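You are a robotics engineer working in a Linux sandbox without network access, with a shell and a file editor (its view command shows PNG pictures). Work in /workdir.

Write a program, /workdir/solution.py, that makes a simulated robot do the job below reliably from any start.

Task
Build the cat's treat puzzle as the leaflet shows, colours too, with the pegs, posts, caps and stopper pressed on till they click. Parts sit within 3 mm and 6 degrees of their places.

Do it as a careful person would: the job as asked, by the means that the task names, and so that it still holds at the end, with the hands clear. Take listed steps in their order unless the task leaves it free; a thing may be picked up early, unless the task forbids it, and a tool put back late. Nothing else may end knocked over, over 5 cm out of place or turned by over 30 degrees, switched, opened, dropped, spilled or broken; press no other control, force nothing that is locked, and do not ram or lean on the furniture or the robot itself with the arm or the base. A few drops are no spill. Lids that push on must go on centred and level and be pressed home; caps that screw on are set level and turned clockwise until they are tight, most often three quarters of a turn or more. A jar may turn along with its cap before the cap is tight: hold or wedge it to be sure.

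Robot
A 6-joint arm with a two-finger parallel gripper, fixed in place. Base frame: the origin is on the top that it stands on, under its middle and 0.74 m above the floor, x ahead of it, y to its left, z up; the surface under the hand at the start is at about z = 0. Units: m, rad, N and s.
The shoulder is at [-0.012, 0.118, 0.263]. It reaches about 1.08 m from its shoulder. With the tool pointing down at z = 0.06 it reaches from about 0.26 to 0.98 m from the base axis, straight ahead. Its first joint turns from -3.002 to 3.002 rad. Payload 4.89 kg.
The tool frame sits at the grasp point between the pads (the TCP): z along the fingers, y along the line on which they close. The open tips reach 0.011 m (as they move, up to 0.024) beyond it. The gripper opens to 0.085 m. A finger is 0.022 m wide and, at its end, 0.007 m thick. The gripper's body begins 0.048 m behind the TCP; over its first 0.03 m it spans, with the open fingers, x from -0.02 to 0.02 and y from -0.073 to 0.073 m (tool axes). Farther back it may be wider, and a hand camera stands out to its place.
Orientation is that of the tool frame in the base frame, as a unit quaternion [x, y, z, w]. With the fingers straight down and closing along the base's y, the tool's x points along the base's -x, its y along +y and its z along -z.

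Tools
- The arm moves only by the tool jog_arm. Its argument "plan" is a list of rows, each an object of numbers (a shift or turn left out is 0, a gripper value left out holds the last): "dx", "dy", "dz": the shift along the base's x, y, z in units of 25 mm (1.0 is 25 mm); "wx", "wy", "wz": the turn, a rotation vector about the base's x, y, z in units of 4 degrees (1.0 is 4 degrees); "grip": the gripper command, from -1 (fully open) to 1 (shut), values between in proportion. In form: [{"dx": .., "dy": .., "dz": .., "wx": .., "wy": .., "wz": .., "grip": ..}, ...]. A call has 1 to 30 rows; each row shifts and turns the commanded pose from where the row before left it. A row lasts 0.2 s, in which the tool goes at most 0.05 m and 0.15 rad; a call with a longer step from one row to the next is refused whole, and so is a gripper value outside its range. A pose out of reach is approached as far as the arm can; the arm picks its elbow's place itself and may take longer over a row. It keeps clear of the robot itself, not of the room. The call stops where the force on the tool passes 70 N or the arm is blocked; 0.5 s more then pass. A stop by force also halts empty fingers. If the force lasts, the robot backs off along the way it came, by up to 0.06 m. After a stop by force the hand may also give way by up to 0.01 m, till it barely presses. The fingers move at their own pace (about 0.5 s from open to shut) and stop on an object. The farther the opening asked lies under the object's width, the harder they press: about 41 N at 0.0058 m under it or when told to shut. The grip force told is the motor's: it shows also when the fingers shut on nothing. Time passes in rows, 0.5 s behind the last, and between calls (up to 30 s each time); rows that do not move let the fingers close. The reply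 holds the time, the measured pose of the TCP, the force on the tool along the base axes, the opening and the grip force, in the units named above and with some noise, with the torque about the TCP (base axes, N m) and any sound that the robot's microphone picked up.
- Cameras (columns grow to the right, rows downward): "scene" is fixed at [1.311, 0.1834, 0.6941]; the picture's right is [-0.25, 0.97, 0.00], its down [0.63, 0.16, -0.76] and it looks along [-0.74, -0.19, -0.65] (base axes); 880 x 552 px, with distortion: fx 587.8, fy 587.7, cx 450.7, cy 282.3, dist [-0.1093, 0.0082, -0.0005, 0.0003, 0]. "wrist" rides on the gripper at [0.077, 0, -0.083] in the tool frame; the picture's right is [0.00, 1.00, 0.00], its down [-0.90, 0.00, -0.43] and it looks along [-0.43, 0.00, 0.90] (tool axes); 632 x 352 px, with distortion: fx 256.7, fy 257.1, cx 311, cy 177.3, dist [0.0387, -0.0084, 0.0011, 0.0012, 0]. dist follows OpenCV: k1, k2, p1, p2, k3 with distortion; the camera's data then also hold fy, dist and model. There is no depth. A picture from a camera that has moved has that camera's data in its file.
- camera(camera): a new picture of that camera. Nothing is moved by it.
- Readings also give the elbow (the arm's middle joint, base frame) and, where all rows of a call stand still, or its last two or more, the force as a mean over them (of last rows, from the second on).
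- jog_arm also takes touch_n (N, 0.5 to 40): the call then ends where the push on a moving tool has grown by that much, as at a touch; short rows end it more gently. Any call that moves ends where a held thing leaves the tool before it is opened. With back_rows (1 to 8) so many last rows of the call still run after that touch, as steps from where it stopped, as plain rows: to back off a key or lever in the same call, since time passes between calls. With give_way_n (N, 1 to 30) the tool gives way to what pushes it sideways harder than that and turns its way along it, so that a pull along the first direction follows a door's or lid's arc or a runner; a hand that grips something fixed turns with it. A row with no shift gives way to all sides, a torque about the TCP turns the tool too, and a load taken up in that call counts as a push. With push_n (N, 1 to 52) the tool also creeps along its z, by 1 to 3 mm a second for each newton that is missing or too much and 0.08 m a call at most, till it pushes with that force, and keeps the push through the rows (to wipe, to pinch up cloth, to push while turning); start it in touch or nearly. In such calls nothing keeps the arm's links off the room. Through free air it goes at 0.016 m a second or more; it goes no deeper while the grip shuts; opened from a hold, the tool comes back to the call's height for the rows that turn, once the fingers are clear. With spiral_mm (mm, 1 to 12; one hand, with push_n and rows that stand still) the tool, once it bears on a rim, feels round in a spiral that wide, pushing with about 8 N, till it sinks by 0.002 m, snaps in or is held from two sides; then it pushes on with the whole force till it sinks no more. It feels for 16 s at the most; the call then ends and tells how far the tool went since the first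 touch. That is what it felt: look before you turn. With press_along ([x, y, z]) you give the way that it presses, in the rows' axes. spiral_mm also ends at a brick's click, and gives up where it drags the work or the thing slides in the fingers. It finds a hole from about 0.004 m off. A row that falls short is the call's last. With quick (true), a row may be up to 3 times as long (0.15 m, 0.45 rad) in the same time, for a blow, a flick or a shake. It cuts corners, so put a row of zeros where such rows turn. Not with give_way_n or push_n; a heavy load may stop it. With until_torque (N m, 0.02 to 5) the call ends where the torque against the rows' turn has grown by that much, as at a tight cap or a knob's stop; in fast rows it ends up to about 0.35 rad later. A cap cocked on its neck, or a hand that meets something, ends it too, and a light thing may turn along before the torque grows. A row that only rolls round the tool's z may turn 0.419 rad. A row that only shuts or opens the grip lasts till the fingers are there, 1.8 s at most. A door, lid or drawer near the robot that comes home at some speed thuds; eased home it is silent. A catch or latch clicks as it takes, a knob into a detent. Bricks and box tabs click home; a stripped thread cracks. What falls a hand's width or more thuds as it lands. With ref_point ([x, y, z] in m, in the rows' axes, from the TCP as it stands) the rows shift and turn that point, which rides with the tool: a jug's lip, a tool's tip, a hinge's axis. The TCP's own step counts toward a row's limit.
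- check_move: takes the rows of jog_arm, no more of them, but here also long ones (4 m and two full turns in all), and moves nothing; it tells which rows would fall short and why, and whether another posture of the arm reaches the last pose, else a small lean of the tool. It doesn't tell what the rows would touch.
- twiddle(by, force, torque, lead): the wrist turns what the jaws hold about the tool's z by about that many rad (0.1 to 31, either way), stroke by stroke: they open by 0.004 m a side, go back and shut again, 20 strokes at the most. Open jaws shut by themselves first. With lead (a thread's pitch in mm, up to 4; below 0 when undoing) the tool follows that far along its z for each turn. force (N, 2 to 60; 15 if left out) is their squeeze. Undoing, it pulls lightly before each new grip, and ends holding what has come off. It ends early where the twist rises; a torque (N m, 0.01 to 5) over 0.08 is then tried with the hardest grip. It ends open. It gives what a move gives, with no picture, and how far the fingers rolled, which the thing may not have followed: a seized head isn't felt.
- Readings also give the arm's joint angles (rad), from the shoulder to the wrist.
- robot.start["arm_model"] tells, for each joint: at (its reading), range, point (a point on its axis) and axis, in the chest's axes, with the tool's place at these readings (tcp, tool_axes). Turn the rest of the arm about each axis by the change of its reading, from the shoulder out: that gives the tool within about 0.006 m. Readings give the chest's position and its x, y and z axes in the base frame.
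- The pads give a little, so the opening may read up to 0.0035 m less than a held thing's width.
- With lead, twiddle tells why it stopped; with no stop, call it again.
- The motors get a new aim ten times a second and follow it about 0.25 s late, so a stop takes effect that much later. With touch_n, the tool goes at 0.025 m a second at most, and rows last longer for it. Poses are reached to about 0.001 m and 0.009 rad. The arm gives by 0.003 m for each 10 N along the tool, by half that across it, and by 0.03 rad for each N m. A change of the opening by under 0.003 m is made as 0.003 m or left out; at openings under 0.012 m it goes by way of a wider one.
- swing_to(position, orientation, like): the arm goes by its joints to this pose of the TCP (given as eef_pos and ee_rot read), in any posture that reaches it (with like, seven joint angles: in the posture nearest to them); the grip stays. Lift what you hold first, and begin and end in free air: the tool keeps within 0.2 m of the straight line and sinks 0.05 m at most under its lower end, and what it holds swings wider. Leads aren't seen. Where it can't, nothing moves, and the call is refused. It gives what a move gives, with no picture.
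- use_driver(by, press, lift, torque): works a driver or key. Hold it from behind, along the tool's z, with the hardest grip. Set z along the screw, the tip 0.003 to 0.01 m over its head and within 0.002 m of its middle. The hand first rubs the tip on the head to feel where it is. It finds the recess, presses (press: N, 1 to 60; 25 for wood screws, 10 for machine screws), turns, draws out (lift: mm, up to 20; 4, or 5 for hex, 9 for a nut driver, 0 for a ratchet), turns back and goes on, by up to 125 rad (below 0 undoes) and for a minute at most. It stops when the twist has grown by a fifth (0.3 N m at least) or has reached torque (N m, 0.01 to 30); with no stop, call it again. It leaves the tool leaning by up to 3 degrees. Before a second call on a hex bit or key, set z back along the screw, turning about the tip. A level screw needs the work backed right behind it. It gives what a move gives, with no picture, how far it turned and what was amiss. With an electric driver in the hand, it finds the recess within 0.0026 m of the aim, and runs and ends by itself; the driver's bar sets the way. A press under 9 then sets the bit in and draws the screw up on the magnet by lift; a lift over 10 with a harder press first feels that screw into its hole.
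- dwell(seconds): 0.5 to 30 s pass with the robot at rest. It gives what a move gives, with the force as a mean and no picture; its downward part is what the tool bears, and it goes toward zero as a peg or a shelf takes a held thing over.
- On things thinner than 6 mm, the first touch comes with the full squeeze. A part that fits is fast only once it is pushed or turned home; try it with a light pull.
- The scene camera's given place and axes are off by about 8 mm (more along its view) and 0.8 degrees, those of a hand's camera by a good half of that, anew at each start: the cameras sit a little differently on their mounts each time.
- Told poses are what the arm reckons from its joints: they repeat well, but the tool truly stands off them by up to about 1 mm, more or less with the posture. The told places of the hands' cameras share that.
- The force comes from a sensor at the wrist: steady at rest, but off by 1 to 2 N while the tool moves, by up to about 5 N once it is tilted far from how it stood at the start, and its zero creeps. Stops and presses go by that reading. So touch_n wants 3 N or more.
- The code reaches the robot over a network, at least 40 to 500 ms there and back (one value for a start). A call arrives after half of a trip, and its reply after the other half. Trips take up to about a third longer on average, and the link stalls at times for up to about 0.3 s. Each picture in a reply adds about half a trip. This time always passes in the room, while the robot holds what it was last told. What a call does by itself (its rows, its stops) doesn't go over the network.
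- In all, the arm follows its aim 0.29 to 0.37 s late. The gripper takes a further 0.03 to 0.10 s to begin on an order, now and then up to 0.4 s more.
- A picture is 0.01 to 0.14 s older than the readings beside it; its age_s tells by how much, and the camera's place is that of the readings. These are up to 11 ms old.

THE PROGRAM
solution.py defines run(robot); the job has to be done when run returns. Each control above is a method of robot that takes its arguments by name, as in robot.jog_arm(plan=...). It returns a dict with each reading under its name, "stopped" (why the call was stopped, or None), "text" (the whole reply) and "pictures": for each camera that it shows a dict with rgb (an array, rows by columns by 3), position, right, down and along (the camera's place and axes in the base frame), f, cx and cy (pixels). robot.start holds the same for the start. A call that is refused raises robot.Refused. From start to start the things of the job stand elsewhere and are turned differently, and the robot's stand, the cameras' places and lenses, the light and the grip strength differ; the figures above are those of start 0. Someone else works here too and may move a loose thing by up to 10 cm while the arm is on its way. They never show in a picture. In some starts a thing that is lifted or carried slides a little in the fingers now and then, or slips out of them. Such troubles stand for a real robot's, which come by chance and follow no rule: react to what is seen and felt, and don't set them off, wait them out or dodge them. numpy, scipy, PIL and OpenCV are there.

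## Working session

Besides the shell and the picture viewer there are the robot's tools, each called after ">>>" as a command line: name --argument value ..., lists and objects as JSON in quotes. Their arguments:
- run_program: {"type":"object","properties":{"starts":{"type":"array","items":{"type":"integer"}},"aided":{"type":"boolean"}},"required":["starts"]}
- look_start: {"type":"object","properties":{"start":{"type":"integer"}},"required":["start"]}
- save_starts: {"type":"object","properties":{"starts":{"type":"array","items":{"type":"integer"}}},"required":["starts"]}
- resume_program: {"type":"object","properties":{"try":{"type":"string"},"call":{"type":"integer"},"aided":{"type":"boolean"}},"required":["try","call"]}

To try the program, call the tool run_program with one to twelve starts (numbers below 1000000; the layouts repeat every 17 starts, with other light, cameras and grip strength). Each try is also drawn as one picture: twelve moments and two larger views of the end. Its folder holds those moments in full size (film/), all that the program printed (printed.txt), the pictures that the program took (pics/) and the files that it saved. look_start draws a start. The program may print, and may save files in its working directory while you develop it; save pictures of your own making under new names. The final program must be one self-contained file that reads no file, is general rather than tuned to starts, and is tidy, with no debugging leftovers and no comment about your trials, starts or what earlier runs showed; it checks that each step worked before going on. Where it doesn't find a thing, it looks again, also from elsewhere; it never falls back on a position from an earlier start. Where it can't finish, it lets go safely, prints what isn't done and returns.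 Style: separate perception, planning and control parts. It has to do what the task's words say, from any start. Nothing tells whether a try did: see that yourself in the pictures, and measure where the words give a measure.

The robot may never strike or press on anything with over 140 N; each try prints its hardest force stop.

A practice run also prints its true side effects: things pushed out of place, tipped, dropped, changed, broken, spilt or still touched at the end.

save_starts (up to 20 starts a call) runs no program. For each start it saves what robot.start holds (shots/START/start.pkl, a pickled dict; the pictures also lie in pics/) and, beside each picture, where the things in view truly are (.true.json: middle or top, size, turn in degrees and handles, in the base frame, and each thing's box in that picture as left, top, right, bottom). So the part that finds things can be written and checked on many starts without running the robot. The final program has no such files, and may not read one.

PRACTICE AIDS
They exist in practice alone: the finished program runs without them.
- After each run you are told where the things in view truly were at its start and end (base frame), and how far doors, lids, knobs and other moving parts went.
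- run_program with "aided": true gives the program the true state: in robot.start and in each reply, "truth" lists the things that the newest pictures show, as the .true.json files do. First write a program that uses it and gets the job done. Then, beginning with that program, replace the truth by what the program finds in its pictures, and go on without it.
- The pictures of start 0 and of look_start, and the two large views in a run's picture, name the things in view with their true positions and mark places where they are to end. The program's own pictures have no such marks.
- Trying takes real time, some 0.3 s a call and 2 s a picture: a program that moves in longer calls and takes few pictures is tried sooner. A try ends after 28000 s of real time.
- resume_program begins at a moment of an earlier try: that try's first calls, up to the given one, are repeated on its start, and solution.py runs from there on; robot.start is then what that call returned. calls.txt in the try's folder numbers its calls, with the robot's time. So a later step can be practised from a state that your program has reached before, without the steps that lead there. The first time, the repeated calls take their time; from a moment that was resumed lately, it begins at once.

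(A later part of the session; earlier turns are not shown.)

```bash
cd /workdir && cat src/50_grasps.py
```

```text
# ======================================================================================
# Planning: how to take a part and how to set it down
# ======================================================================================

MOST_LEAN = 62 * DEG
GAPS_TO_TAKE = ((8 * MM, 0.0), (5 * MM, 0.35), (3 * MM, 1.0))       # beside each pad, with its cost
GAPS_TO_LEAVE = ((5 * MM, 0.0), (2.5 * MM, 0.4))


class Relief:
    """The heights of things round some points, grown by several margins: what a hand from above has to clear."""
    MARGINS = np.array([(0, -0.5), (1, 1), (2.5, 2), (4.5, 3.5), (8, 6)])       # sideways and upward, mm
    COSTS = np.array([np.inf, 6.0, 2.4, 1.1, 0.4, 0.0])

    def __init__(self, things, points):
        self.corner = points[:, :2].min(axis=0) - 0.24
        self.size = ((np.ptp(points[:, :2], axis=0) + 0.48) / MM).astype(int)
        height = np.zeros(self.size[::-1], np.float32)
        plates = [apply(t.pose, t.shape.outline) for t in things if t.shape in (BOARD, TRAY)]
        plates += [corners(low, high)[1::2] for low, high in STAND]
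        for plate in sorted(plates, key=lambda plate: plate[0, 2]):
            cells = np.round((plate[:, :2] - self.corner) / MM).astype(np.int32)
            cv2.fillConvexPoly(height, cv2.convexHull(cells), float(plate[0, 2]))
        for thing in things:
            if thing.shape not in (BOARD, TRAY):
                surface, layer = apply(thing.pose, thing.shape.surface), np.zeros_like(height)
                np.maximum.at(layer.ravel(), self._cells(surface), surface[:, 2])
                layer[[0, -1]] = layer[:, [0, -1]] = 0
                height = np.maximum(height, cv2.dilate(layer, np.ones((13, 13))) if thing.shape is LEAFLET else layer)
        self.grown = np.array([cv2.dilate(height, self._disc(r)).ravel() + up * MM for r, up in self.MARGINS], np.float32)

    @staticmethod
    def _disc(radius):
        steps = np.arange(-int(radius), int(radius) + 1)
        return (np.hypot(*np.meshgrid(steps, steps)) <= radius + 0.01).astype(np.uint8)

    def _cells(self, points):
        u, v = (np.clip((points[..., k] - self.corner[k]) / MM + 0.5, 0, self.size[k] - 1).astype(np.int32) for k in (0, 1))
        return v * self.size[0] + u

    def clears(self, points):
        return points[..., 2] > self.grown[1, self._cells(points)]

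    def depth(self, points):
        """How far points lie under the heights with their widest margins."""
        return self.grown[-1, self._cells(points)] - points[..., 2]

    def tightness(self, tools, opening):
        """For each tool pose, a cost for how near the hand comes to anything."""
        cloud, level = hand_cloud(round(opening, 3)).astype(np.float32), np.full(len(tools), len(self.MARGINS))
        for piece in (cloud[cloud[:, 2] > 0], cloud[cloud[:, 2] <= 0]):
            alive = np.flatnonzero(level)
            for rows in np.array_split(alive, len(alive) // 500 + 1):
                T = tools[rows].astype(np.float32)
                points = piece @ T[:, :3, :3].transpose(0, 2, 1) + T[:, None, :3, 3]
                cells = self._cells(points)
                i, j = np.nonzero(points[..., 2] < self.grown[-1, cells])
                np.minimum.at(level, rows[i], (points[i, j, 2] > self.grown[:, cells[i, j]]).sum(axis=0))
        return self.COSTS[level]


def plan_carry(room, start, goal, opening, load):
    """Poses of a way on which a held part keeps close over what it passes, so that it could not fall far; None if the
    arm has no such way."""
    ends = np.array([start, goal])
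    relief, hand, skin = Relief(room.things, ends[:, :3, 3]), hand_cloud(round(opening, 3)), apply(load.pose, load.shape.skin)
    line = np.array([start] + glide(start, goal, laps_between(room.arm, start, goal), pace=0.2))
    steps, span = np.arange(len(line)), (goal - start)[:3, 3] * (1, 1, 0)
    ways = []
    for bow in (0, 0.12, -0.12, 0.25, -0.25):
        way = line.copy()
        way[:, :3, 3] += np.outer(np.sin(np.linspace(0, np.pi, len(line))), bow * np.cross(Z, span))
        fingers, part = (cloud @ way[:, :3, :3].transpose(0, 2, 1) + way[:, None, :3, 3] for cloud in (hand, skin))
        foot = part[..., 2].min(axis=1)
        need = way[:, 2, 3] + np.max([relief.depth(fingers).max(axis=1) + 4 * MM, relief.depth(part).max(axis=1) + 14 * MM,
                                      BOARD.high[2] + 20 * MM - foot], axis=0)
        heights = (need - 0.01 * np.maximum(np.abs(steps[:, None] - steps) - 1, 0)).max(axis=1)
        cost = (foot + heights - way[:, 2, 3]).mean() + 0.03 * abs(bow)
        way[:, 2, 3] = heights
        ways.append((cost, [*glide(start, way[0], pace=0.2), *way[1:], *glide(way[-1], goal, pace=0.2)]))
    for _, way in sorted(ways, key=lambda way: way[0]):
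        if room.arm_room(ends)[1] >= 0 and room.arm_passes(np.array([start] + way), ends):
            return way
    return None


@dataclass(eq=False)
class Grasps:
    """Ways to hold a part by one pinch: tool poses in the part's frame, and their costs."""
    pinch: Pinch
    poses: np.ndarray
    costs: np.ndarray


def pad_contact(patch, tips, x, z):
    """For pads with their tips at some points: how many of a patch's points they cover, over what extent and where."""
    u, v = (patch @ x)[None] - (tips @ x)[:, None], (tips @ z)[:, None] - (patch @ z)[None]
    covered = (np.abs(u) < 9.6 * MM) & (v > 1.4 * MM) & (v < 34 * MM)
    share = covered / np.maximum(covered.sum(axis=1, keepdims=True), 1)
    middle = share @ patch
    extent = np.sqrt(12 * np.maximum(share @ (patch ** 2).sum(axis=1) - (middle ** 2).sum(axis=1), 0))
    return covered.sum(axis=1), extent, (share * u).sum(axis=1), middle


@functools.lru_cache(maxsize=None)
def grasps_of(shape, pinch):
    low, high = np.array(pinch.low) * MM, np.array(pinch.high) * MM
    endwise, beyond = abs(pinch.line[2]) > 0.5, 13 * MM * (np.abs(pinch.line) < 0.5)
    step = 1.5 * MM if shape.is_round else 2.5 * MM
    patch, tips = lattice(low, high, step * 2 / 3), lattice(low - beyond, high + beyond, step)
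    full_count = len(lattice(np.zeros(3), np.minimum(high - low, 19 * MM), step * 2 / 3))
    full_extent = min(20 * MM, 0.9 * np.linalg.norm(high - low))
    cloud = hand_cloud(round((pinch.width + 5) * MM, 4))
    cloud = cloud[cloud[:, 2] > -60 * MM]
    poses, costs = [], []
    for pitch in [0] if endwise and shape.is_round else np.arange(-180, 180, 5) * DEG:
        z = rot(pinch.line * pitch) @ (X if endwise else -Z)
        R = np.c_[np.cross(pinch.line, z), pinch.line, z]
        count, extent, aside, middle = pad_contact(patch, tips, R[:, 0], z)
        cost = (pinch.penalty + 2 * ramp(extent, full_extent, 0) + 3.5 * ramp(count, full_count, 0) + 50 * np.abs(aside)
                + 70 * np.hypot(*middle[:, :2].T) + 0.3 * (pitch != 0) + np.arccos(abs(np.cos(pitch))))
        keep = np.flatnonzero(extent > 0.38 * full_extent)
        origins = tips[keep] - tip_reach(pinch.width * MM) * z
        free = shape.distance((origins[:, None] + cloud @ R.T).reshape(-1, 3)).reshape(len(keep), -1).min(axis=1) > 1.9 * MM
        poses += [pose(origin, R) for origin in origins[free]]
        costs += list(cost[keep[free]])
    return Grasps(pinch, np.array(poses), np.array(costs))


def straddles(part, tool, width, opening):
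    """Whether only the pads meet a part when the hand comes down over it and closes."""
    skin = apply(part.pose, part.shape.surface[::5])
    for rise, spread_to in [(0, width + 4 * MM)] + [(h * MM, opening) for h in (0, 8, 18, 30, 45)]:
        boxes = hand_boxes(round(spread_to, 4))[:, :, None]
        if box_distance(to_local(tool, skin - rise * Z), boxes[:, 0], boxes[:, 1]).min() < 0.3 * MM:
            return False
    return True


@dataclass(eq=False)
class Goal:
    """A pose to bring a part into: its place on the board, or a free spot."""
    pose: np.ndarray
    place: Place = None
    cost: float = 0.0


@dataclass(eq=False)
class Stop:
    """A pose of the hand at which it closes on a part or lets go of it."""
    cost: float
    part: Thing
    pinch: Pinch
    tool: np.ndarray
    opening: float
    goal: Goal

    @property
    def hover(self):
        """The pose over this one in which the fingertips clear the part."""
        top = apply(self.part.pose, self.part.shape.skin)[:, 2].max()
        return shifted(self.tool, Z * max(top + 0.012 - lowest_point(self.tool, self.opening), 0.02))


def lean_costs(tools):
    lean = np.arccos(np.clip(-tools[:, 2, 2], -1, 1))
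    return np.where(lean < MOST_LEAN, 0.2 * lean + 0.7 * lean ** 2 + 5 * np.abs(tools[:, 2, 1]), np.inf)


def rough_costs(relief, frames, grasps):
    """For each pose of a part and each grasp, a cost no higher than that of the stop, from a few corners of the hand."""
    boxes = hand_boxes(grasps.pinch.width * MM)
    outmost = np.concatenate([corners(*box)[1::2] for box in boxes[[0, 1, 6, 7, 14, 15]]])
    costs = np.array([lean_costs(T @ grasps.poses) for T in frames])
    for T, row in zip(frames, costs):
        alive = np.flatnonzero(np.isfinite(row))
        tools = T @ grasps.poses[alive]
        row[alive[~relief.clears(outmost @ tools[:, :3, :3].transpose(0, 2, 1) + tools[:, None, :3, 3]).all(axis=1)]] = np.inf
    return costs


def stop_costs(room, relief, tools, width, gaps):
    """The cost of stopping in each of some tool poses with a part between the pads, and the best opening there."""
    cost, opening = lean_costs(tools), np.zeros(len(tools))
    openings = np.array([min(width + 2 * side, WIDE) for side, _ in gaps])
    for rise in (0, 0.07):
        alive = np.flatnonzero(np.isfinite(cost))
        if len(alive):
            arm_room = room.arm_room(tools[alive] + pose(rise * Z) - np.eye(4))
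            cost[alive] += np.where(arm_room > 0.004, ramp(arm_room, 0.04, 0), np.inf)
    alive = np.flatnonzero(np.isfinite(cost))
    shut = relief.tightness(tools[alive], width)
    cost[alive[np.isinf(shut)]] = np.inf
    alive, shut = alive[np.isfinite(shut)], shut[np.isfinite(shut)]
    options = np.array([np.maximum(relief.tightness(tools[alive], o), shut) + extra for o, (_, extra) in zip(openings, gaps)])
    cost[alive] += options.min(axis=0)
    opening[alive] = openings[options.argmin(axis=0)]
    return cost, opening


def plan_pickups(room, start, part, goals):
    """Stops at which a part can be taken so that it can be left at one of some goals; the best come first."""
    if not goals:
        return
    goal_poses, goal_costs = np.array([g.pose for g in goals]), np.array([g.cost for g in goals])
    here, there = Relief(room.things, part.centre[None]), Relief(room.things, goal_poses[:, :3, 3])
    frame = part.pose
    if part.shape.is_round and 3 * DEG < part.tilt < 177 * DEG:
        frame = pose(frame[:3, 3], swing(frame[:3, 1], np.cross(Z, frame[:3, 2])) @ frame[:3, :3])
        frame = part.pose @ flat_pose(0, 0, 0, yaw_of(inverse(part.pose) @ frame))
    frames = frame @ np.array(part.shape.spins)
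    batches, onward = [], {}
    for grasps in (grasps_of(part.shape, pinch) for pinch in part.shape.pinches):
        bound = grasps.costs + rough_costs(here, frames, grasps)
        usable, onward[grasps] = np.isfinite(bound).any(axis=0), np.zeros(len(grasps.costs))
        leaving = rough_costs(there, goal_poses, Grasps(grasps.pinch, grasps.poses[usable], None)) + goal_costs[:, None]
        onward[grasps][usable] = leaving.min(axis=0)
        bound += onward[grasps]
        order = np.argsort(bound, axis=None)[:min(np.isfinite(bound).sum(), 40000)]
        batches += [(bound.flat[order[k]], grasps, np.unravel_index(order[k:k + 400], bound.shape)) for k in range(0, len(order), 400)]
    found = []
    for bound, grasps, (spins, picks) in sorted(batches, key=lambda batch: batch[0]) + [(np.inf, None, (None, None))]:
        while found and found[0].cost <= bound + 0.3:
            stop = found.pop(0)
            if straddles(stop.part, stop.tool, stop.pinch.width * MM, stop.opening):
                yield stop
        if grasps is None:
            return
        width, tools = grasps.pinch.width * MM, frames[spins] @ grasps.poses[picks]
        costs, openings = stop_costs(room, here, tools, width, GAPS_TO_TAKE)
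        costs += grasps.costs[picks] + 0.01 * travel(room.arm, start, tools) + np.where(costs < Relief.COSTS[1], 0, np.inf)
        cheapest = np.argsort(costs + onward[grasps][picks])[:np.isfinite(costs).sum()]
        cheapest = cheapest[np.sort(np.unique(picks[cheapest], return_index=True)[1])[:20]]
        for k in cheapest:
            ends = goal_poses @ grasps.poses[picks[k]]
            leaving = stop_costs(room, there, ends, width, GAPS_TO_LEAVE)[0]
            leaving += goal_costs + 0.01 * travel(room.arm, tools[k], ends) + np.where(leaving < Relief.COSTS[1], 0, np.inf)
            if np.isfinite(leaving).any():
                found.append(Stop(costs[k] + leaving.min(), Thing(part.shape, frames[spins[k]]), grasps.pinch, tools[k],
                                  openings[k], goals[leaving.argmin()]))
        found.sort(key=lambda stop: stop.cost)


def plan_deliveries(room, start, load, pinch, goals):
    """Stops at which a held part (a Thing in the tool frame) is at one of some goals; the best come first."""
    if not goals:
        return
    goal_poses, width = np.array([g.pose for g in goals]), pinch.width * MM
    tools = goal_poses @ inverse(load.pose)
    costs, openings = stop_costs(room, Relief(room.things, goal_poses[:, :3, 3]), tools, width, GAPS_TO_LEAVE)
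    costs += np.array([g.cost for g in goals]) + 0.01 * travel(room.arm, start, tools)
    for k in np.argsort(costs)[:np.isfinite(costs).sum()]:
        yield Stop(costs[k], Thing(load.shape, goal_poses[k]), pinch, tools[k], openings[k], goals[k])


def home_goals(table, part, places):
    """The poses in which a part sits in one of some places, if no other loose part lies there."""
    return [Goal(table.home(place).pose @ spin, place) for place in places
            if place.shape is part.shape and set(table.in_the_way(place)) <= {part} for spin in part.shape.spins]


def parking_goals(shape, spots, most_tilt=np.pi):
    """The poses in which a part can be put down at some free spots: its least tilted ones, and others up to a tilt."""
    tilts = np.array([angle_between(R[2], Z) for R, _ in shape.put_downs])
    goals = []
    for k, (rank, spot), turn in itertools.product(np.flatnonzero(tilts <= max(most_tilt, tilts.min() + DEG)), enumerate(spots), range(0, 360, 30)):
        R = rot(Z * turn * DEG) @ shape.put_downs[k][0]
        goals.append(Goal(pose(spot - R @ shape.centre * (1, 1, 0) - Z * shape.lowest(R), R), None, 0.2 * rank + shape.put_downs[k][1]))
    return goals


def plan_parkings(room, start, load, pinch, spots, homes):
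    """Stops at which a held part can be put down; those from which it gets to one of its homes most easily come first."""
    goals, stops, turns = parking_goals(load.shape, spots), [], []

    def onward(stop):
        if stop.part.tilt < 60 * DEG or not homes:
            return 1.0
        for extra, next_goals in ((0, homes), (3, [goal for goal in goals if goal.cost < stop.goal.cost - 2])):
            for pickup in plan_pickups(room, stop.tool, stop.part, next_goals):
                return extra + (pickup.cost - pickup.goal.cost) / 2
        return 12.0

    for stop in plan_deliveries(room, start, load, pinch, goals):
        if len(stops) >= 30 or len(stops) > 3 and stop.cost + 2.5 > min(s.cost for s in stops):
            break
        if sum(np.allclose(stop.tool[:3, :3], R) for R in turns) < 2:
            stop.cost += onward(stop)
            stops.append(stop)
            turns.append(stop.tool[:3, :3])
    return sorted(stops, key=lambda stop: stop.cost)


def plan_presses(room, start, part):
    """Tool poses in which the shut fingertips stand on the middle of a seated part; the best come first."""
    top = apply(part.pose, Z * part.shape.high[2])
    yaws = yaw_of(part.pose) + np.arange(0, 360, 15) * DEG
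    tools = np.array([pose(top + Z * tip_reach(0), tool_rotation(yaw)) for yaw in yaws])
    costs = stop_costs(room, Relief(room.things, top[None]), tools + pose(-2 * MM * Z) - np.eye(4), 0.0, [(0.0, 0.0)])[0]
    costs += 0.03 * travel(room.arm, start, tools) + (0 if part.shape.is_round else np.abs(np.cos(yaws - yaws[0])))
    return tools[np.argsort(costs)[:np.isfinite(costs).sum()]]


def centred(load, pinch):
    """A part's pose in the tool frame once the pads have drawn it into their middle."""
    middle = (np.array(pinch.low) + pinch.high) / 2 * MM
    R = swing(load.pose[:3, :3] @ pinch.line, Y) @ load.pose[:3, :3]
    return pose(apply(load.pose, middle) * (1, 0, 1) - R @ middle, R)
```

```bash
cd /workdir && cat src/60_control.py src/70_survey.py
```

```text
# ======================================================================================
# Control: the arm, the fingers and the cameras
# ======================================================================================

STILL = {"dx": 0.0}
STIFFNESS = 3000.0              # of the arm against a push from below, N/m


class Setback(Exception):
    """A step did not work and has to be planned anew."""


class Hand:
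    """Moves the arm and the fingers, takes pictures, and keeps the newest readings."""

    def __init__(self, robot):
        self.robot = robot
        self.arm = Arm(robot.start["arm_model"], np.array(robot.start["chest position"]))
        self.wrist_camera, self.scene_camera = Camera(), Camera()
        self.clicked = False
        self._note(robot.start)
        self.idle_force = self.force

    def _note(self, reply):
        self.reply = reply
        self.tool = pose(reply["eef_pos"], Rotation.from_quat(reply["ee_rot"]).as_matrix())
        self.opening = round(reply["width"], 4)
        self.force = np.array(reply["mean force"] if "mean force" in reply else reply["ft_force"])
        self.squeeze = reply["finger_force"]
        self.clicked = self.clicked or "snap" in str(reply.get("heard"))

    def _rows(self, legs):
        rows, last = [], self.tool
        for leg in legs:
            rows += [STILL] * (2 if rows else 0)
            for T in leg:
                step = np.r_[(T[:3, 3] - last[:3, 3]) / 0.025, rotvec(T[:3, :3] @ last[:3, :3].T) / (4 * DEG)]
                rows.append(dict(zip(("dx", "dy", "dz", "wx", "wy", "wz"), step.tolist())))
                last = T
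        return rows

    def _jog(self, rows, per_call=30, **options):
        """Runs rows; tells whether they all ran."""
        for first in range(0, len(rows), per_call):
            try:
                self._note(self.robot.jog_arm(plan=rows[first:first + per_call], **options))
            except self.robot.Refused as refusal:
                raise Setback(f"a move was refused ({refusal})") from None
            if self.reply["stopped"]:
                return False
        return True

    def _line(self, goal, step):
        """Poses on the straight way to a goal, at most a step apart."""
        shift, turn = goal[:3, 3] - self.tool[:3, 3], rotvec(goal[:3, :3] @ self.tool[:3, :3].T)
        count = int(np.ceil(max(np.linalg.norm(shift) / step, np.linalg.norm(turn) / (10 * step), 1)))
        return [pose(self.tool[:3, 3] + t * shift, rot(t * turn) @ self.tool[:3, :3]) for t in np.arange(1, count + 1) / count]

    def can_follow(self, poses):
        picks = np.unique(np.linspace(0, len(poses) - 1, 28).round().astype(int))
        try:
            return not self.robot.check_move(plan=self._rows([[poses[k] for k in picks]])).get("would fall short")
        except self.robot.Refused:
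            return True

    def follow(self, legs):
        """Runs through free air along legs of poses, pausing at the corners between them."""
        if not self._jog(self._rows(legs) + [STILL]):
            raise Setback(f"a move was stopped ({self.reply['stopped']})")
        if legs and gap(self.tool, legs[-1][-1])[0] > 0.03:
            raise Setback("a move fell short")

    def creep(self, way):
        """Follows poses slowly, ready to stop at a light touch; tells whether it got through. The calls are short since
        the force's zero drifts as the hand tilts."""
        return self._jog(self._rows([way]) + [STILL], 12, touch_n=4.5)

    def withdraw(self, height):
        """Goes straight up, gently at first."""
        first = min(height, 0.016)
        leg = self._line(shifted(self.tool, Z * first), 0.004)
        self.follow([leg + glide(leg[-1], shifted(leg[-1], Z * (height - first)))])

    def feel(self, goal, force, step=0.005):
        """Goes straight toward a pose until it is there or something pushes back; tells whether something did."""
        return not self._jog(self._rows([self._line(goal, step)]), touch_n=force)

    def tap(self, over, depth, force):
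        """Rises, moves to a pose and goes down from there by some depth, or until something pushes back."""
        way = [shifted(self.tool, Z * (over[2, 3] - self.tool[2, 3]) * share) for share in (0.5, 1)]
        self._jog(self._rows([way, [over]]) + [STILL])
        self.feel(shifted(self.tool, -depth * Z), force, 2.5 * MM)

    def settle(self, goal, point=np.zeros(3)):
        """Corrects the pose in free air until a point of the tool is where it would be in a goal pose."""
        if gap(self.tool, goal)[1] > 0.4 * DEG:
            self._jog(self._rows([self._line(goal, 0.005)]) + [STILL])
        for _ in range(2):
            error = apply(goal, point) - apply(self.tool, point)
            if np.abs(error[:2]).max() > 0.6 * MM or abs(error[2]) > 2 * MM:
                self._jog(self._rows([self._line(shifted(self.tool, error), 0.005)]) + [STILL])
        if np.linalg.norm(apply(goal, point) - apply(self.tool, point)) > 4 * MM:
            raise Setback("the hand does not get to its place")
        self.idle_force = self.force

    def push(self, force, rows=8, **options):
        self._jog([STILL] * rows, push_n=force, press_along=[0, 0, -1], **options)

    def relax(self):
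        """Rises until the hand no longer presses down."""
        for _ in range(4):
            load = self.force[2] - self.idle_force[2]
            if load < 3:
                return
            self._jog(self._rows([self._line(shifted(self.tool, Z * max((load - 1) / STIFFNESS, MM)), 0.004)]) + [STILL])

    def set_opening(self, opening):
        if abs(opening - self.opening) > 1.5 * MM:
            self._jog([{"grip": float(np.clip(1 - 2 * opening / WIDE, -1, 1))}])

    def wrist_view(self):
        return View(self.robot.camera(camera="wrist")["pictures"]["wrist"], self.wrist_camera, self.tool, self.opening)

    def scene_view(self):
        return View(self.robot.camera(camera="scene")["pictures"]["scene"], self.scene_camera)


class Pilot:
    """Takes the hand, with what it carries, from place to place."""

    def __init__(self, hand, table):
        self.hand, self.table = hand, table
        self.load = self.pinch = None           # the held part, in the tool frame, and how it is held

    def room(self, *without):
        return Room(self.hand.arm, [t for t in self.table.parts + self.table.slabs if t not in without])

    def rise(self):
        height = CRUISE - lowest_point(self.hand.tool, self.hand.opening, self.load)
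        if height > 3 * MM:
            self.hand.withdraw(height)

    def check_load(self):
        """Notes it if the held part has left the fingers."""
        if self.load and self.hand.opening < self.pinch.width * MM - 5 * MM:
            print(f"the {self.load.shape.name} has slipped out")
            self.table.lose(Thing(self.load.shape, self.hand.tool @ self.load.pose))
            self.load = None

    def look_at_load(self):
        """Fits the held part to a new view; gives the view and how far the part is from where it was thought to be."""
        view = self.hand.wrist_view()
        self.check_load()
        if not self.load:
            raise Setback("the hand is empty")
        before, now = self.load, fit_load(self.load, view)
        self.load = now if now.score > LOST else before
        return view, (np.linalg.norm(self.load.centre - before.centre), gap(self.load.pose, before.pose)[1])

    def is_feasible(self, room, way):
        """Has the robot check a way that comes near to the arm's limits."""
        return room.arm_room(way).min() > 0.04 or self.hand.can_follow(way)

    def carry(self, options, target):
        """Takes the held part to the first of some options that there is a way to, low if no part is astray."""
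        hand, room = self.hand, self.room()
        for option in options[:4] if sum(map(self.table.missing, KIT)) <= 1 else ():
            way = plan_carry(room, hand.tool, target(option), hand.opening, self.load)
            if way and self.is_feasible(room, way):
                print("      carry", len(way), "rows, foot", np.round([1e3 * lowest_point(T, hand.opening, self.load) for T in way[::max(len(way) // 8, 1)]]))  # DEV
                if hand.creep(way):
                    return option
                print("      bump", hand.reply["stopped"], hand.force)  # DEV
                hand.withdraw(0.03)
                self.look_at_load()
                raise Setback("the carried part met something")
        return self.go(options, target)

    def go(self, options, target=lambda option: option, opening=None):
        """Goes to the first of some options that there is a clear way to, feeling its way down; gives that option."""
        hand, room = self.hand, self.room()
        self.rise()
        for option in itertools.islice(options, 15):
            goal = target(option)
            if opening:
                hand.set_opening(opening(option))
                self.rise()
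            above = over_parts(goal, hand.opening, self.load)
            legs = plan_path(room, hand.tool, above, hand.opening, self.load)
            if legs is not None and self.is_feasible(room, [T for leg in legs for T in leg] + [goal]):
                hand.follow(legs)
                if above[2, 3] > goal[2, 3] + MM and hand.feel(goal, 8):
                    raise Setback(f"the way down was stopped ({hand.reply['stopped']})")
                return option
        raise Setback("there is no clear way for the arm")

    def look(self, eyes, points, yaws=None):
        """A list with the view of some points from the best of some places; empty if the arm gets to none."""
        self.rise()
        if not self.load:
            self.hand.set_opening(WIDE)
        try:
            self.go(view_poses(self.room(), self.hand.tool, eyes, points, yaws))
        except Setback as setback:
            print("      no view:", setback)  # DEV
            return []
        return [self.hand.wrist_view()]

    def look_round(self, point, count, hiding):
        """Near views of a point from several sides."""
        views = []
        for _ in range(count):
            views += self.look(eyes_round(point, hiding, [v.eye for v in views]), square_grid(0.03, 0.03) + point)
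        return views

    def look_over(self, frame, sides=((-1, -1), (-1, 1), (1, 1), (1, -1))):
        """Views that together cover an area somewhat larger than a tray."""
        sides = [np.r_[side, 0] for side in sides]
        first = np.argmin([np.linalg.norm(apply(frame, side * 0.1) - self.hand.tool[:3, 3]) for side in sides])
        views = []
        for side in sides[first:] + sides[:first]:
            eye = apply(frame, side * (0.08, 0.11, 0) + 0.25 * Z)
            views += self.look(eyes_near(eye), apply(frame, square_grid(0.12, 0.06) + side * (0.03, 0.05, 0)))
        return views


# ======================================================================================
# Control: looking for things, and keeping track of them
# ======================================================================================

HIGH = 0.49                     # a height of the wrist camera at which the hand clears everything on the table


class Surveyor:
    def __init__(self, pilot):
        self.pilot, self.hand, self.table = pilot, pilot.hand, pilot.table
        self.leaflet_in_scene = None
        self.vain_hunts = []                    # the kinds of part that were looked for everywhere, once for each time

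    def survey(self):
        """Finds all things; gives the leaflet's steps."""
        hand = self.hand
        hand.follow([glide(hand.tool, shifted(hand.tool, Z * max(HIGH - 0.09 - hand.tool[2, 3], 0.01)))])
        high, near = self.retried(self.calibrate)
        steps = leaflet_steps(*self.read_leaflet())
        self.map_parts(high, near)
        return steps

    @staticmethod
    def retried(action, times=4):
        for _ in range(times - 1):
            try:
                return action()
            except Setback as setback:
                print(f"{setback}; looking again")
        return action()

    def look_down(self, point, yaws=None):
        return self.pilot.look(eyes_near(np.r_[point[:2], HIGH]), square_grid(0.15, 0.15) + point * (1, 1, 0), yaws)

    def ring_views(self):
        board = self.table.board.pose
        return [v for spot in ((-0.3, -0.1), (-0.3, 0.25), (0.3, 0.25), (0.3, -0.1)) for v in self.look_down(apply(board, (*spot, 0)))]

    def board_guesses(self):
        if self.table.board:
            yield self.table.board.centre
        for guess in find_slab(BOARD, [self.hand.scene_view()], np.array([0.35, 0]), 0.8, count=12)[:3]:
            yield guess.centre
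        for bearing in np.array([0, -40, 40, -80, 80, -110, 110]) * DEG:
            yield 0.6 * np.array([np.cos(bearing), np.sin(bearing), 0])

    def spot_board(self):
        """Finds the board from high above; gives that view."""
        for guess in self.board_guesses():
            for view in self.look_down(guess):
                best = find_slab(BOARD, [view], guess, 0.3)[0]
                print("   board", round(best.score, 2), best.pose[:3, 3] * 1e3, yaw_of(best.pose) / DEG)  # DEV
                if best.score > (0.35 if self.table.seated else 0.45):
                    self.table.board = Thing(BOARD, levelled(best.pose))
                    return view
        raise Setback("the board was not found")

    def calibrate_on(self, views):
        board = calibrate(self.hand.wrist_camera, views, levelled(self.table.board.pose))
        self.table.board = board
        checks = [judged(BOARD, board.pose, [view], self.table.besides(board)) for view in views]
        print("   calibrated", round(board.score, 2), board.pose[:3, 3] * 1e3, self.hand.wrist_camera.mount[:3, 3] / MM, np.array([c.score for c in checks]))  # DEV
        if len(views) < 3 or any(check.score < 0.4 and check.seen > 150 for check in checks):
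            raise Setback("the views of the board disagree")

    def calibrate(self):
        """Finds the board, the leaflet and how the wrist camera sits; gives the high and the near views."""
        hand, table = self.hand, self.table
        hand.wrist_camera = Camera()
        high = [self.spot_board()]
        yaw, way = lean_and_yaw(hand.tool[:3, :3])[1], np.sign(hand.arm.solve([hand.tool])[1][0, 5])
        turns = yaw + way * np.array([75, 150, 225]) * DEG
        for turn in turns:
            high += self.look_down(table.board.centre + rot(Z * turn) @ (-0.08, 0, 0), turn + np.array([0, -0.4, 0.4]))
        self.calibrate_on(high)
        if not table.leaflet:
            self.find_leaflet(high)
        near = []
        for (x, y, z), turn in zip(((-0.12, -0.03, 0.215), (0, -0.07, 0.24), (0.12, -0.03, 0.215)), turns[::-1] - 0.5 * way):
            points = apply(table.board.pose, square_grid(0.06, 0.06) + (x * 0.6, 0, 0.02))
            near += self.pilot.look(eyes_near(apply(table.board.pose, (x, y, z))), points, turn + np.array([0, -0.4, 0.4]))
        self.calibrate_on(high + near)
        return high, near

    def leaflet_guesses(self, views):
        board = self.table.board
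        guesses = find_slab(LEAFLET, [self.hand.scene_view()], board.centre, 0.45, others=[board])[:2]
        guesses += find_slab(LEAFLET, views, board.centre, 0.45, others=[board])[:2] if views else []
        yield from sorted(guesses, key=lambda guess: -guess.score)
        yield from find_slab(LEAFLET, views + self.ring_views(), board.centre, 0.55, others=[board])[:4]

    def find_leaflet(self, views):
        for guess in self.leaflet_guesses(views):
            face = apply(guess.pose, LEAFLET.surface[::260])
            for view in self.pilot.look(eyes_near(apply(guess.pose, (0, -0.2, HIGH))), face):
                best = find_slab(LEAFLET, [view], guess.pose[:3, 3], 0.09, yaw_of(guess.pose) + np.arange(-12, 13, 4) * DEG, count=4)[0]
                print("   leaflet", round(guess.score, 2), round(best.score, 2), best.pose[:3, 3] * 1e3, yaw_of(best.pose) / DEG)  # DEV
                if best.score > 0.45:
                    self.table.leaflet = best
                    self.leaflet_in_scene = self.leaflet_near(best, self.hand.scene_view(), 0.06)
                    balance_white(view.camera, [view], best)
                    return
        raise Setback("the leaflet was not found")

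    @staticmethod
    def leaflet_near(leaflet, scene, reach):
        return find_slab(LEAFLET, [scene], leaflet.pose[:3, 3], reach, yaw_of(leaflet.pose) + np.arange(-28, 29, 4) * DEG, count=3)[0]

    def watch_leaflet(self):
        """Finds the leaflet anew if the fixed camera shows that it has moved."""
        scene, before = self.hand.scene_view(), self.leaflet_in_scene
        here = fit(LEAFLET, before.pose, [scene], stiffness((3, 3, 1), (0.2, 0.2, 1)))
        if here.score < 0.45:
            now = self.leaflet_near(before, scene, 0.13)
            if now.score > max(here.score + 0.15, 0.45) and gap(now.pose, before.pose)[0] > 0.012:
                print("   leaflet moved", round(here.score, 2), round(now.score, 2), (now.pose - before.pose)[:3, 3] * 1e3)  # DEV
                self.table.leaflet.pose = levelled(now.pose @ inverse(before.pose) @ self.table.leaflet.pose)
                self.leaflet_in_scene = now

    def read_leaflet(self):
        for distance, aside, lift in ((0.17, 0, 0.7), (0.2, -0.4, 1.2), (0.2, 0.4, 1.2), (0.26, 0, 0.4), (0.15, 0, 1.5)):
            plan = plan_pose(self.table.leaflet)
            eye = plan[:3, 3] + distance * unit(plan[:3, 2] + aside * plan[:3, 0] + lift * Z)
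            for view in self.pilot.look(eyes_near(eye), apply(plan, square_grid(0.05, 0.05))):
                colours = read_plan(view, self.table.leaflet)
                print("   plan", colours)  # DEV
                if colours:
                    return colours
            self.find_leaflet([])
        raise Setback("the leaflet could not be read")

    def tray_guesses(self, views):
        for extra in (lambda: [], self.ring_views):
            views = views + extra()
            for _ in range(2):
                yield from find_slab(TRAY, views, self.table.board.centre, 0.5, np.arange(0, 180, 4) * DEG, self.table.slabs)[:1]
            yield from find_slab(TRAY, views, self.table.board.centre, 0.5, np.arange(0, 180, 4) * DEG, self.table.slabs)[1:3]

    def map_parts(self, high, near):
        """Finds the trays, and the loose parts on and beside them."""
        table, views = self.table, list(near)
        table.trays, table.loose = [], []
        for guess in self.tray_guesses(high):
            if any(np.linalg.norm(guess.centre - tray.centre) < 0.15 for tray in table.trays):
                continue
            over = self.pilot.look_over(guess.pose)
            if over:
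                tray = find_slab(TRAY, over, guess.centre, 0.06, yaw_of(guess.pose) + np.arange(-8, 9, 4) * DEG, count=4)[0]
                print("   tray", round(guess.score, 2), round(tray.score, 2), to_local(table.board.pose, tray.pose[:3, 3]) * 1e3, len(over))  # DEV
                views += over
                table.trays += [tray] * (tray.score > 0.4)
            if len(table.trays) == 2:
                break
        high.clear()
        centres = [apply(slab.pose, (x, y, 0)) for slab in (table.board, *table.trays) for x in (-0.07, 0.07) for y in (-0.08, 0.08)]
        table.search(views, tiles_near(centres, 0.15), list(KIT))
        print("   parts", [(t.shape.name, round(t.score, 2), round(t.tilt / DEG)) for t in table.loose if t.score < 0.6 or t.tilt > 0.1], "missing", [s.name for s in KIT if table.missing(s)])  # DEV

    def resurvey(self):
        """Finds the board, the trays and the loose parts anew."""
        high = [self.spot_board()]
        for side in (-0.15, 0.15):
            high += self.look_down(apply(self.table.board.pose, (side, 0, 0)))
        self.track(self.table.board, high)
        self.map_parts(high, [])

    def track(self, slab, views, others=()):
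        """Fits the board or a tray to new views; tells whether it is still about where it was."""
        others, before = self.table.besides(slab) + list(others), levelled(slab.pose)
        prior = stiffness((1.5, 1.5, 0.15), (0.03, 0.03, 0.6))
        now = fit(slab.shape, before, views, prior, others, (7, 5, 3, 2, 1.5))
        print("      track", slab.shape.name, round(now.score, 2), round(now.seen), (now.pose - slab.pose)[:3, 3] * 1e3, round(wrap(yaw_of(now.pose) - yaw_of(slab.pose)) / DEG, 2))  # DEV
        if now.score < 0.5 and now.seen > 30:
            for view in views:
                view.disregard([], [])
            turned, shifts = [before @ flat_pose(0, 0, 0, turn * DEG) for turn in range(-8, 9)], square_grid(0.03, 0.002)
            guesses = peaks(sweep(slab.shape, turned, shifts, views, 2.5), turned, shifts, 4, 0.004)
            far = max((fit(slab.shape, T, views, prior, others) for _, T in guesses), key=lambda t: t.evidence)
            print("      wide track", round(far.score, 2), round(far.seen), (far.pose - slab.pose)[:3, 3] * 1e3, round(wrap(yaw_of(far.pose) - yaw_of(slab.pose)) / DEG, 2))  # DEV
            if far.score > max(now.score + 0.15, 0.5):
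                for part in [t for t in self.table.loose if slab.distance(t.centre[None] * (1, 1, 0))[0] < MM]:
                    part.pose = far.pose @ inverse(before) @ part.pose
                now = far
        if now.score > 0.4:
            slab.pose = now.pose
        return now.score > 0.35 or now.seen < 60

    def refresh(self, views, point, target=None):
        """Fits what lies round a point to new views, and drops the parts that are gone from there; gives their kinds."""
        table, gone = self.table, []
        for slab in (table.board, *table.trays):
            if slab.distance(point[None])[0] < 0.06 and not self.track(slab, views):
                print(f"the {slab.shape.name} has moved")
                self.resurvey()
                raise Setback("things have been moved")
        for part in [t for t in table.loose if np.linalg.norm(t.centre - point) < 0.1]:
            showing = views_of(part.centre, views)
            if len(showing) < 2 and part is not target:
                continue
            now = table.refined(part.shape, part.pose, showing, table.besides(part))
            if part is target or now.score < 0.5: print("      refit", part.shape.name, round(now.score, 2), round(now.seen), (now.centre - part.centre) * 1e3, "tilt", round(now.tilt / DEG, 1))  # DEV
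            if now.score > (LIKELY if part is target else SURE):
                part.pose, part.score = now.pose, now.score
            elif part is target or now.score < LOST and now.seen > 80:
                table.lose(part)
                gone.append(part.shape)
        return gone

    def examine(self, part):
        """Looks closely at a part and round it; gives the views, or None if it is not there."""
        table = self.table
        views = self.pilot.look_round(part.centre, 2 if part.tilt < 5 * DEG else 3, table.besides(part))
        gone = self.refresh(views, part.centre, part)
        known = list(table.loose)
        if gone:
            table.search(views, tiles_near([part.centre], 0.1), gone)
        for found in [t for t in table.loose if t not in known and t.shape is part.shape]:
            if part not in table.loose and found.score > SURE and np.linalg.norm(found.centre - part.centre) < 0.03:
                part.pose, part.score = found.pose, found.score
                table.loose[table.loose.index(found)] = part
        return views if part in table.loose else None

    def hunt(self, shape):
        """Looks for a missing part: first where one was lost, then farther and farther away."""
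        table = self.table
        if self.vain_hunts.count(shape) > 1:
            return False
        origin = table.last_seen.get(shape, table.board.centre) * (1, 1, 0)
        around = [spot for spot in apply(levelled(table.board.pose), lattice((-0.55, -0.3, 0), (0.55, 0.3, 0), 0.26))
                  if 0.2 < np.linalg.norm(spot[:2] - self.hand.arm.shoulder[:2]) < 1.0 and table.leaflet.distance(spot[None])[0] > 0.03]
        for spot in [origin] + sorted(around, key=lambda spot: np.linalg.norm(spot - origin)):
            known = list(table.loose)
            views = self.pilot.look_over(flat_pose(*spot, yaw_of(table.board.pose) + len(self.vain_hunts) * np.pi / 4))
            self.refresh(views, spot)
            table.search(views, tiles_near([spot], 0.15), [shape])
            print("   hunt", shape.name, spot, [(round(t.score, 2), t.centre * 1e3, round(t.tilt / DEG)) for t in table.loose if t not in known])  # DEV
            for part in [t for t in table.loose if t not in known]:
                if part.score < SURE:
                    self.examine(part)
            if any(t.shape is shape and t not in known for t in table.loose):
                return True
        self.vain_hunts.append(shape)
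        return False

    def find_spots(self, point):
        """Free spots on the trays, those on the nearer tray first."""
        spots = []
        for tray in sorted(self.table.trays, key=lambda tray: np.linalg.norm(tray.centre - point)):
            views = self.pilot.look_over(tray.pose, ((0, -1), (0, 1))) if len(spots) < 2 else []
            spots += free_spots(self.table, tray, views) if views else []
        return spots
```

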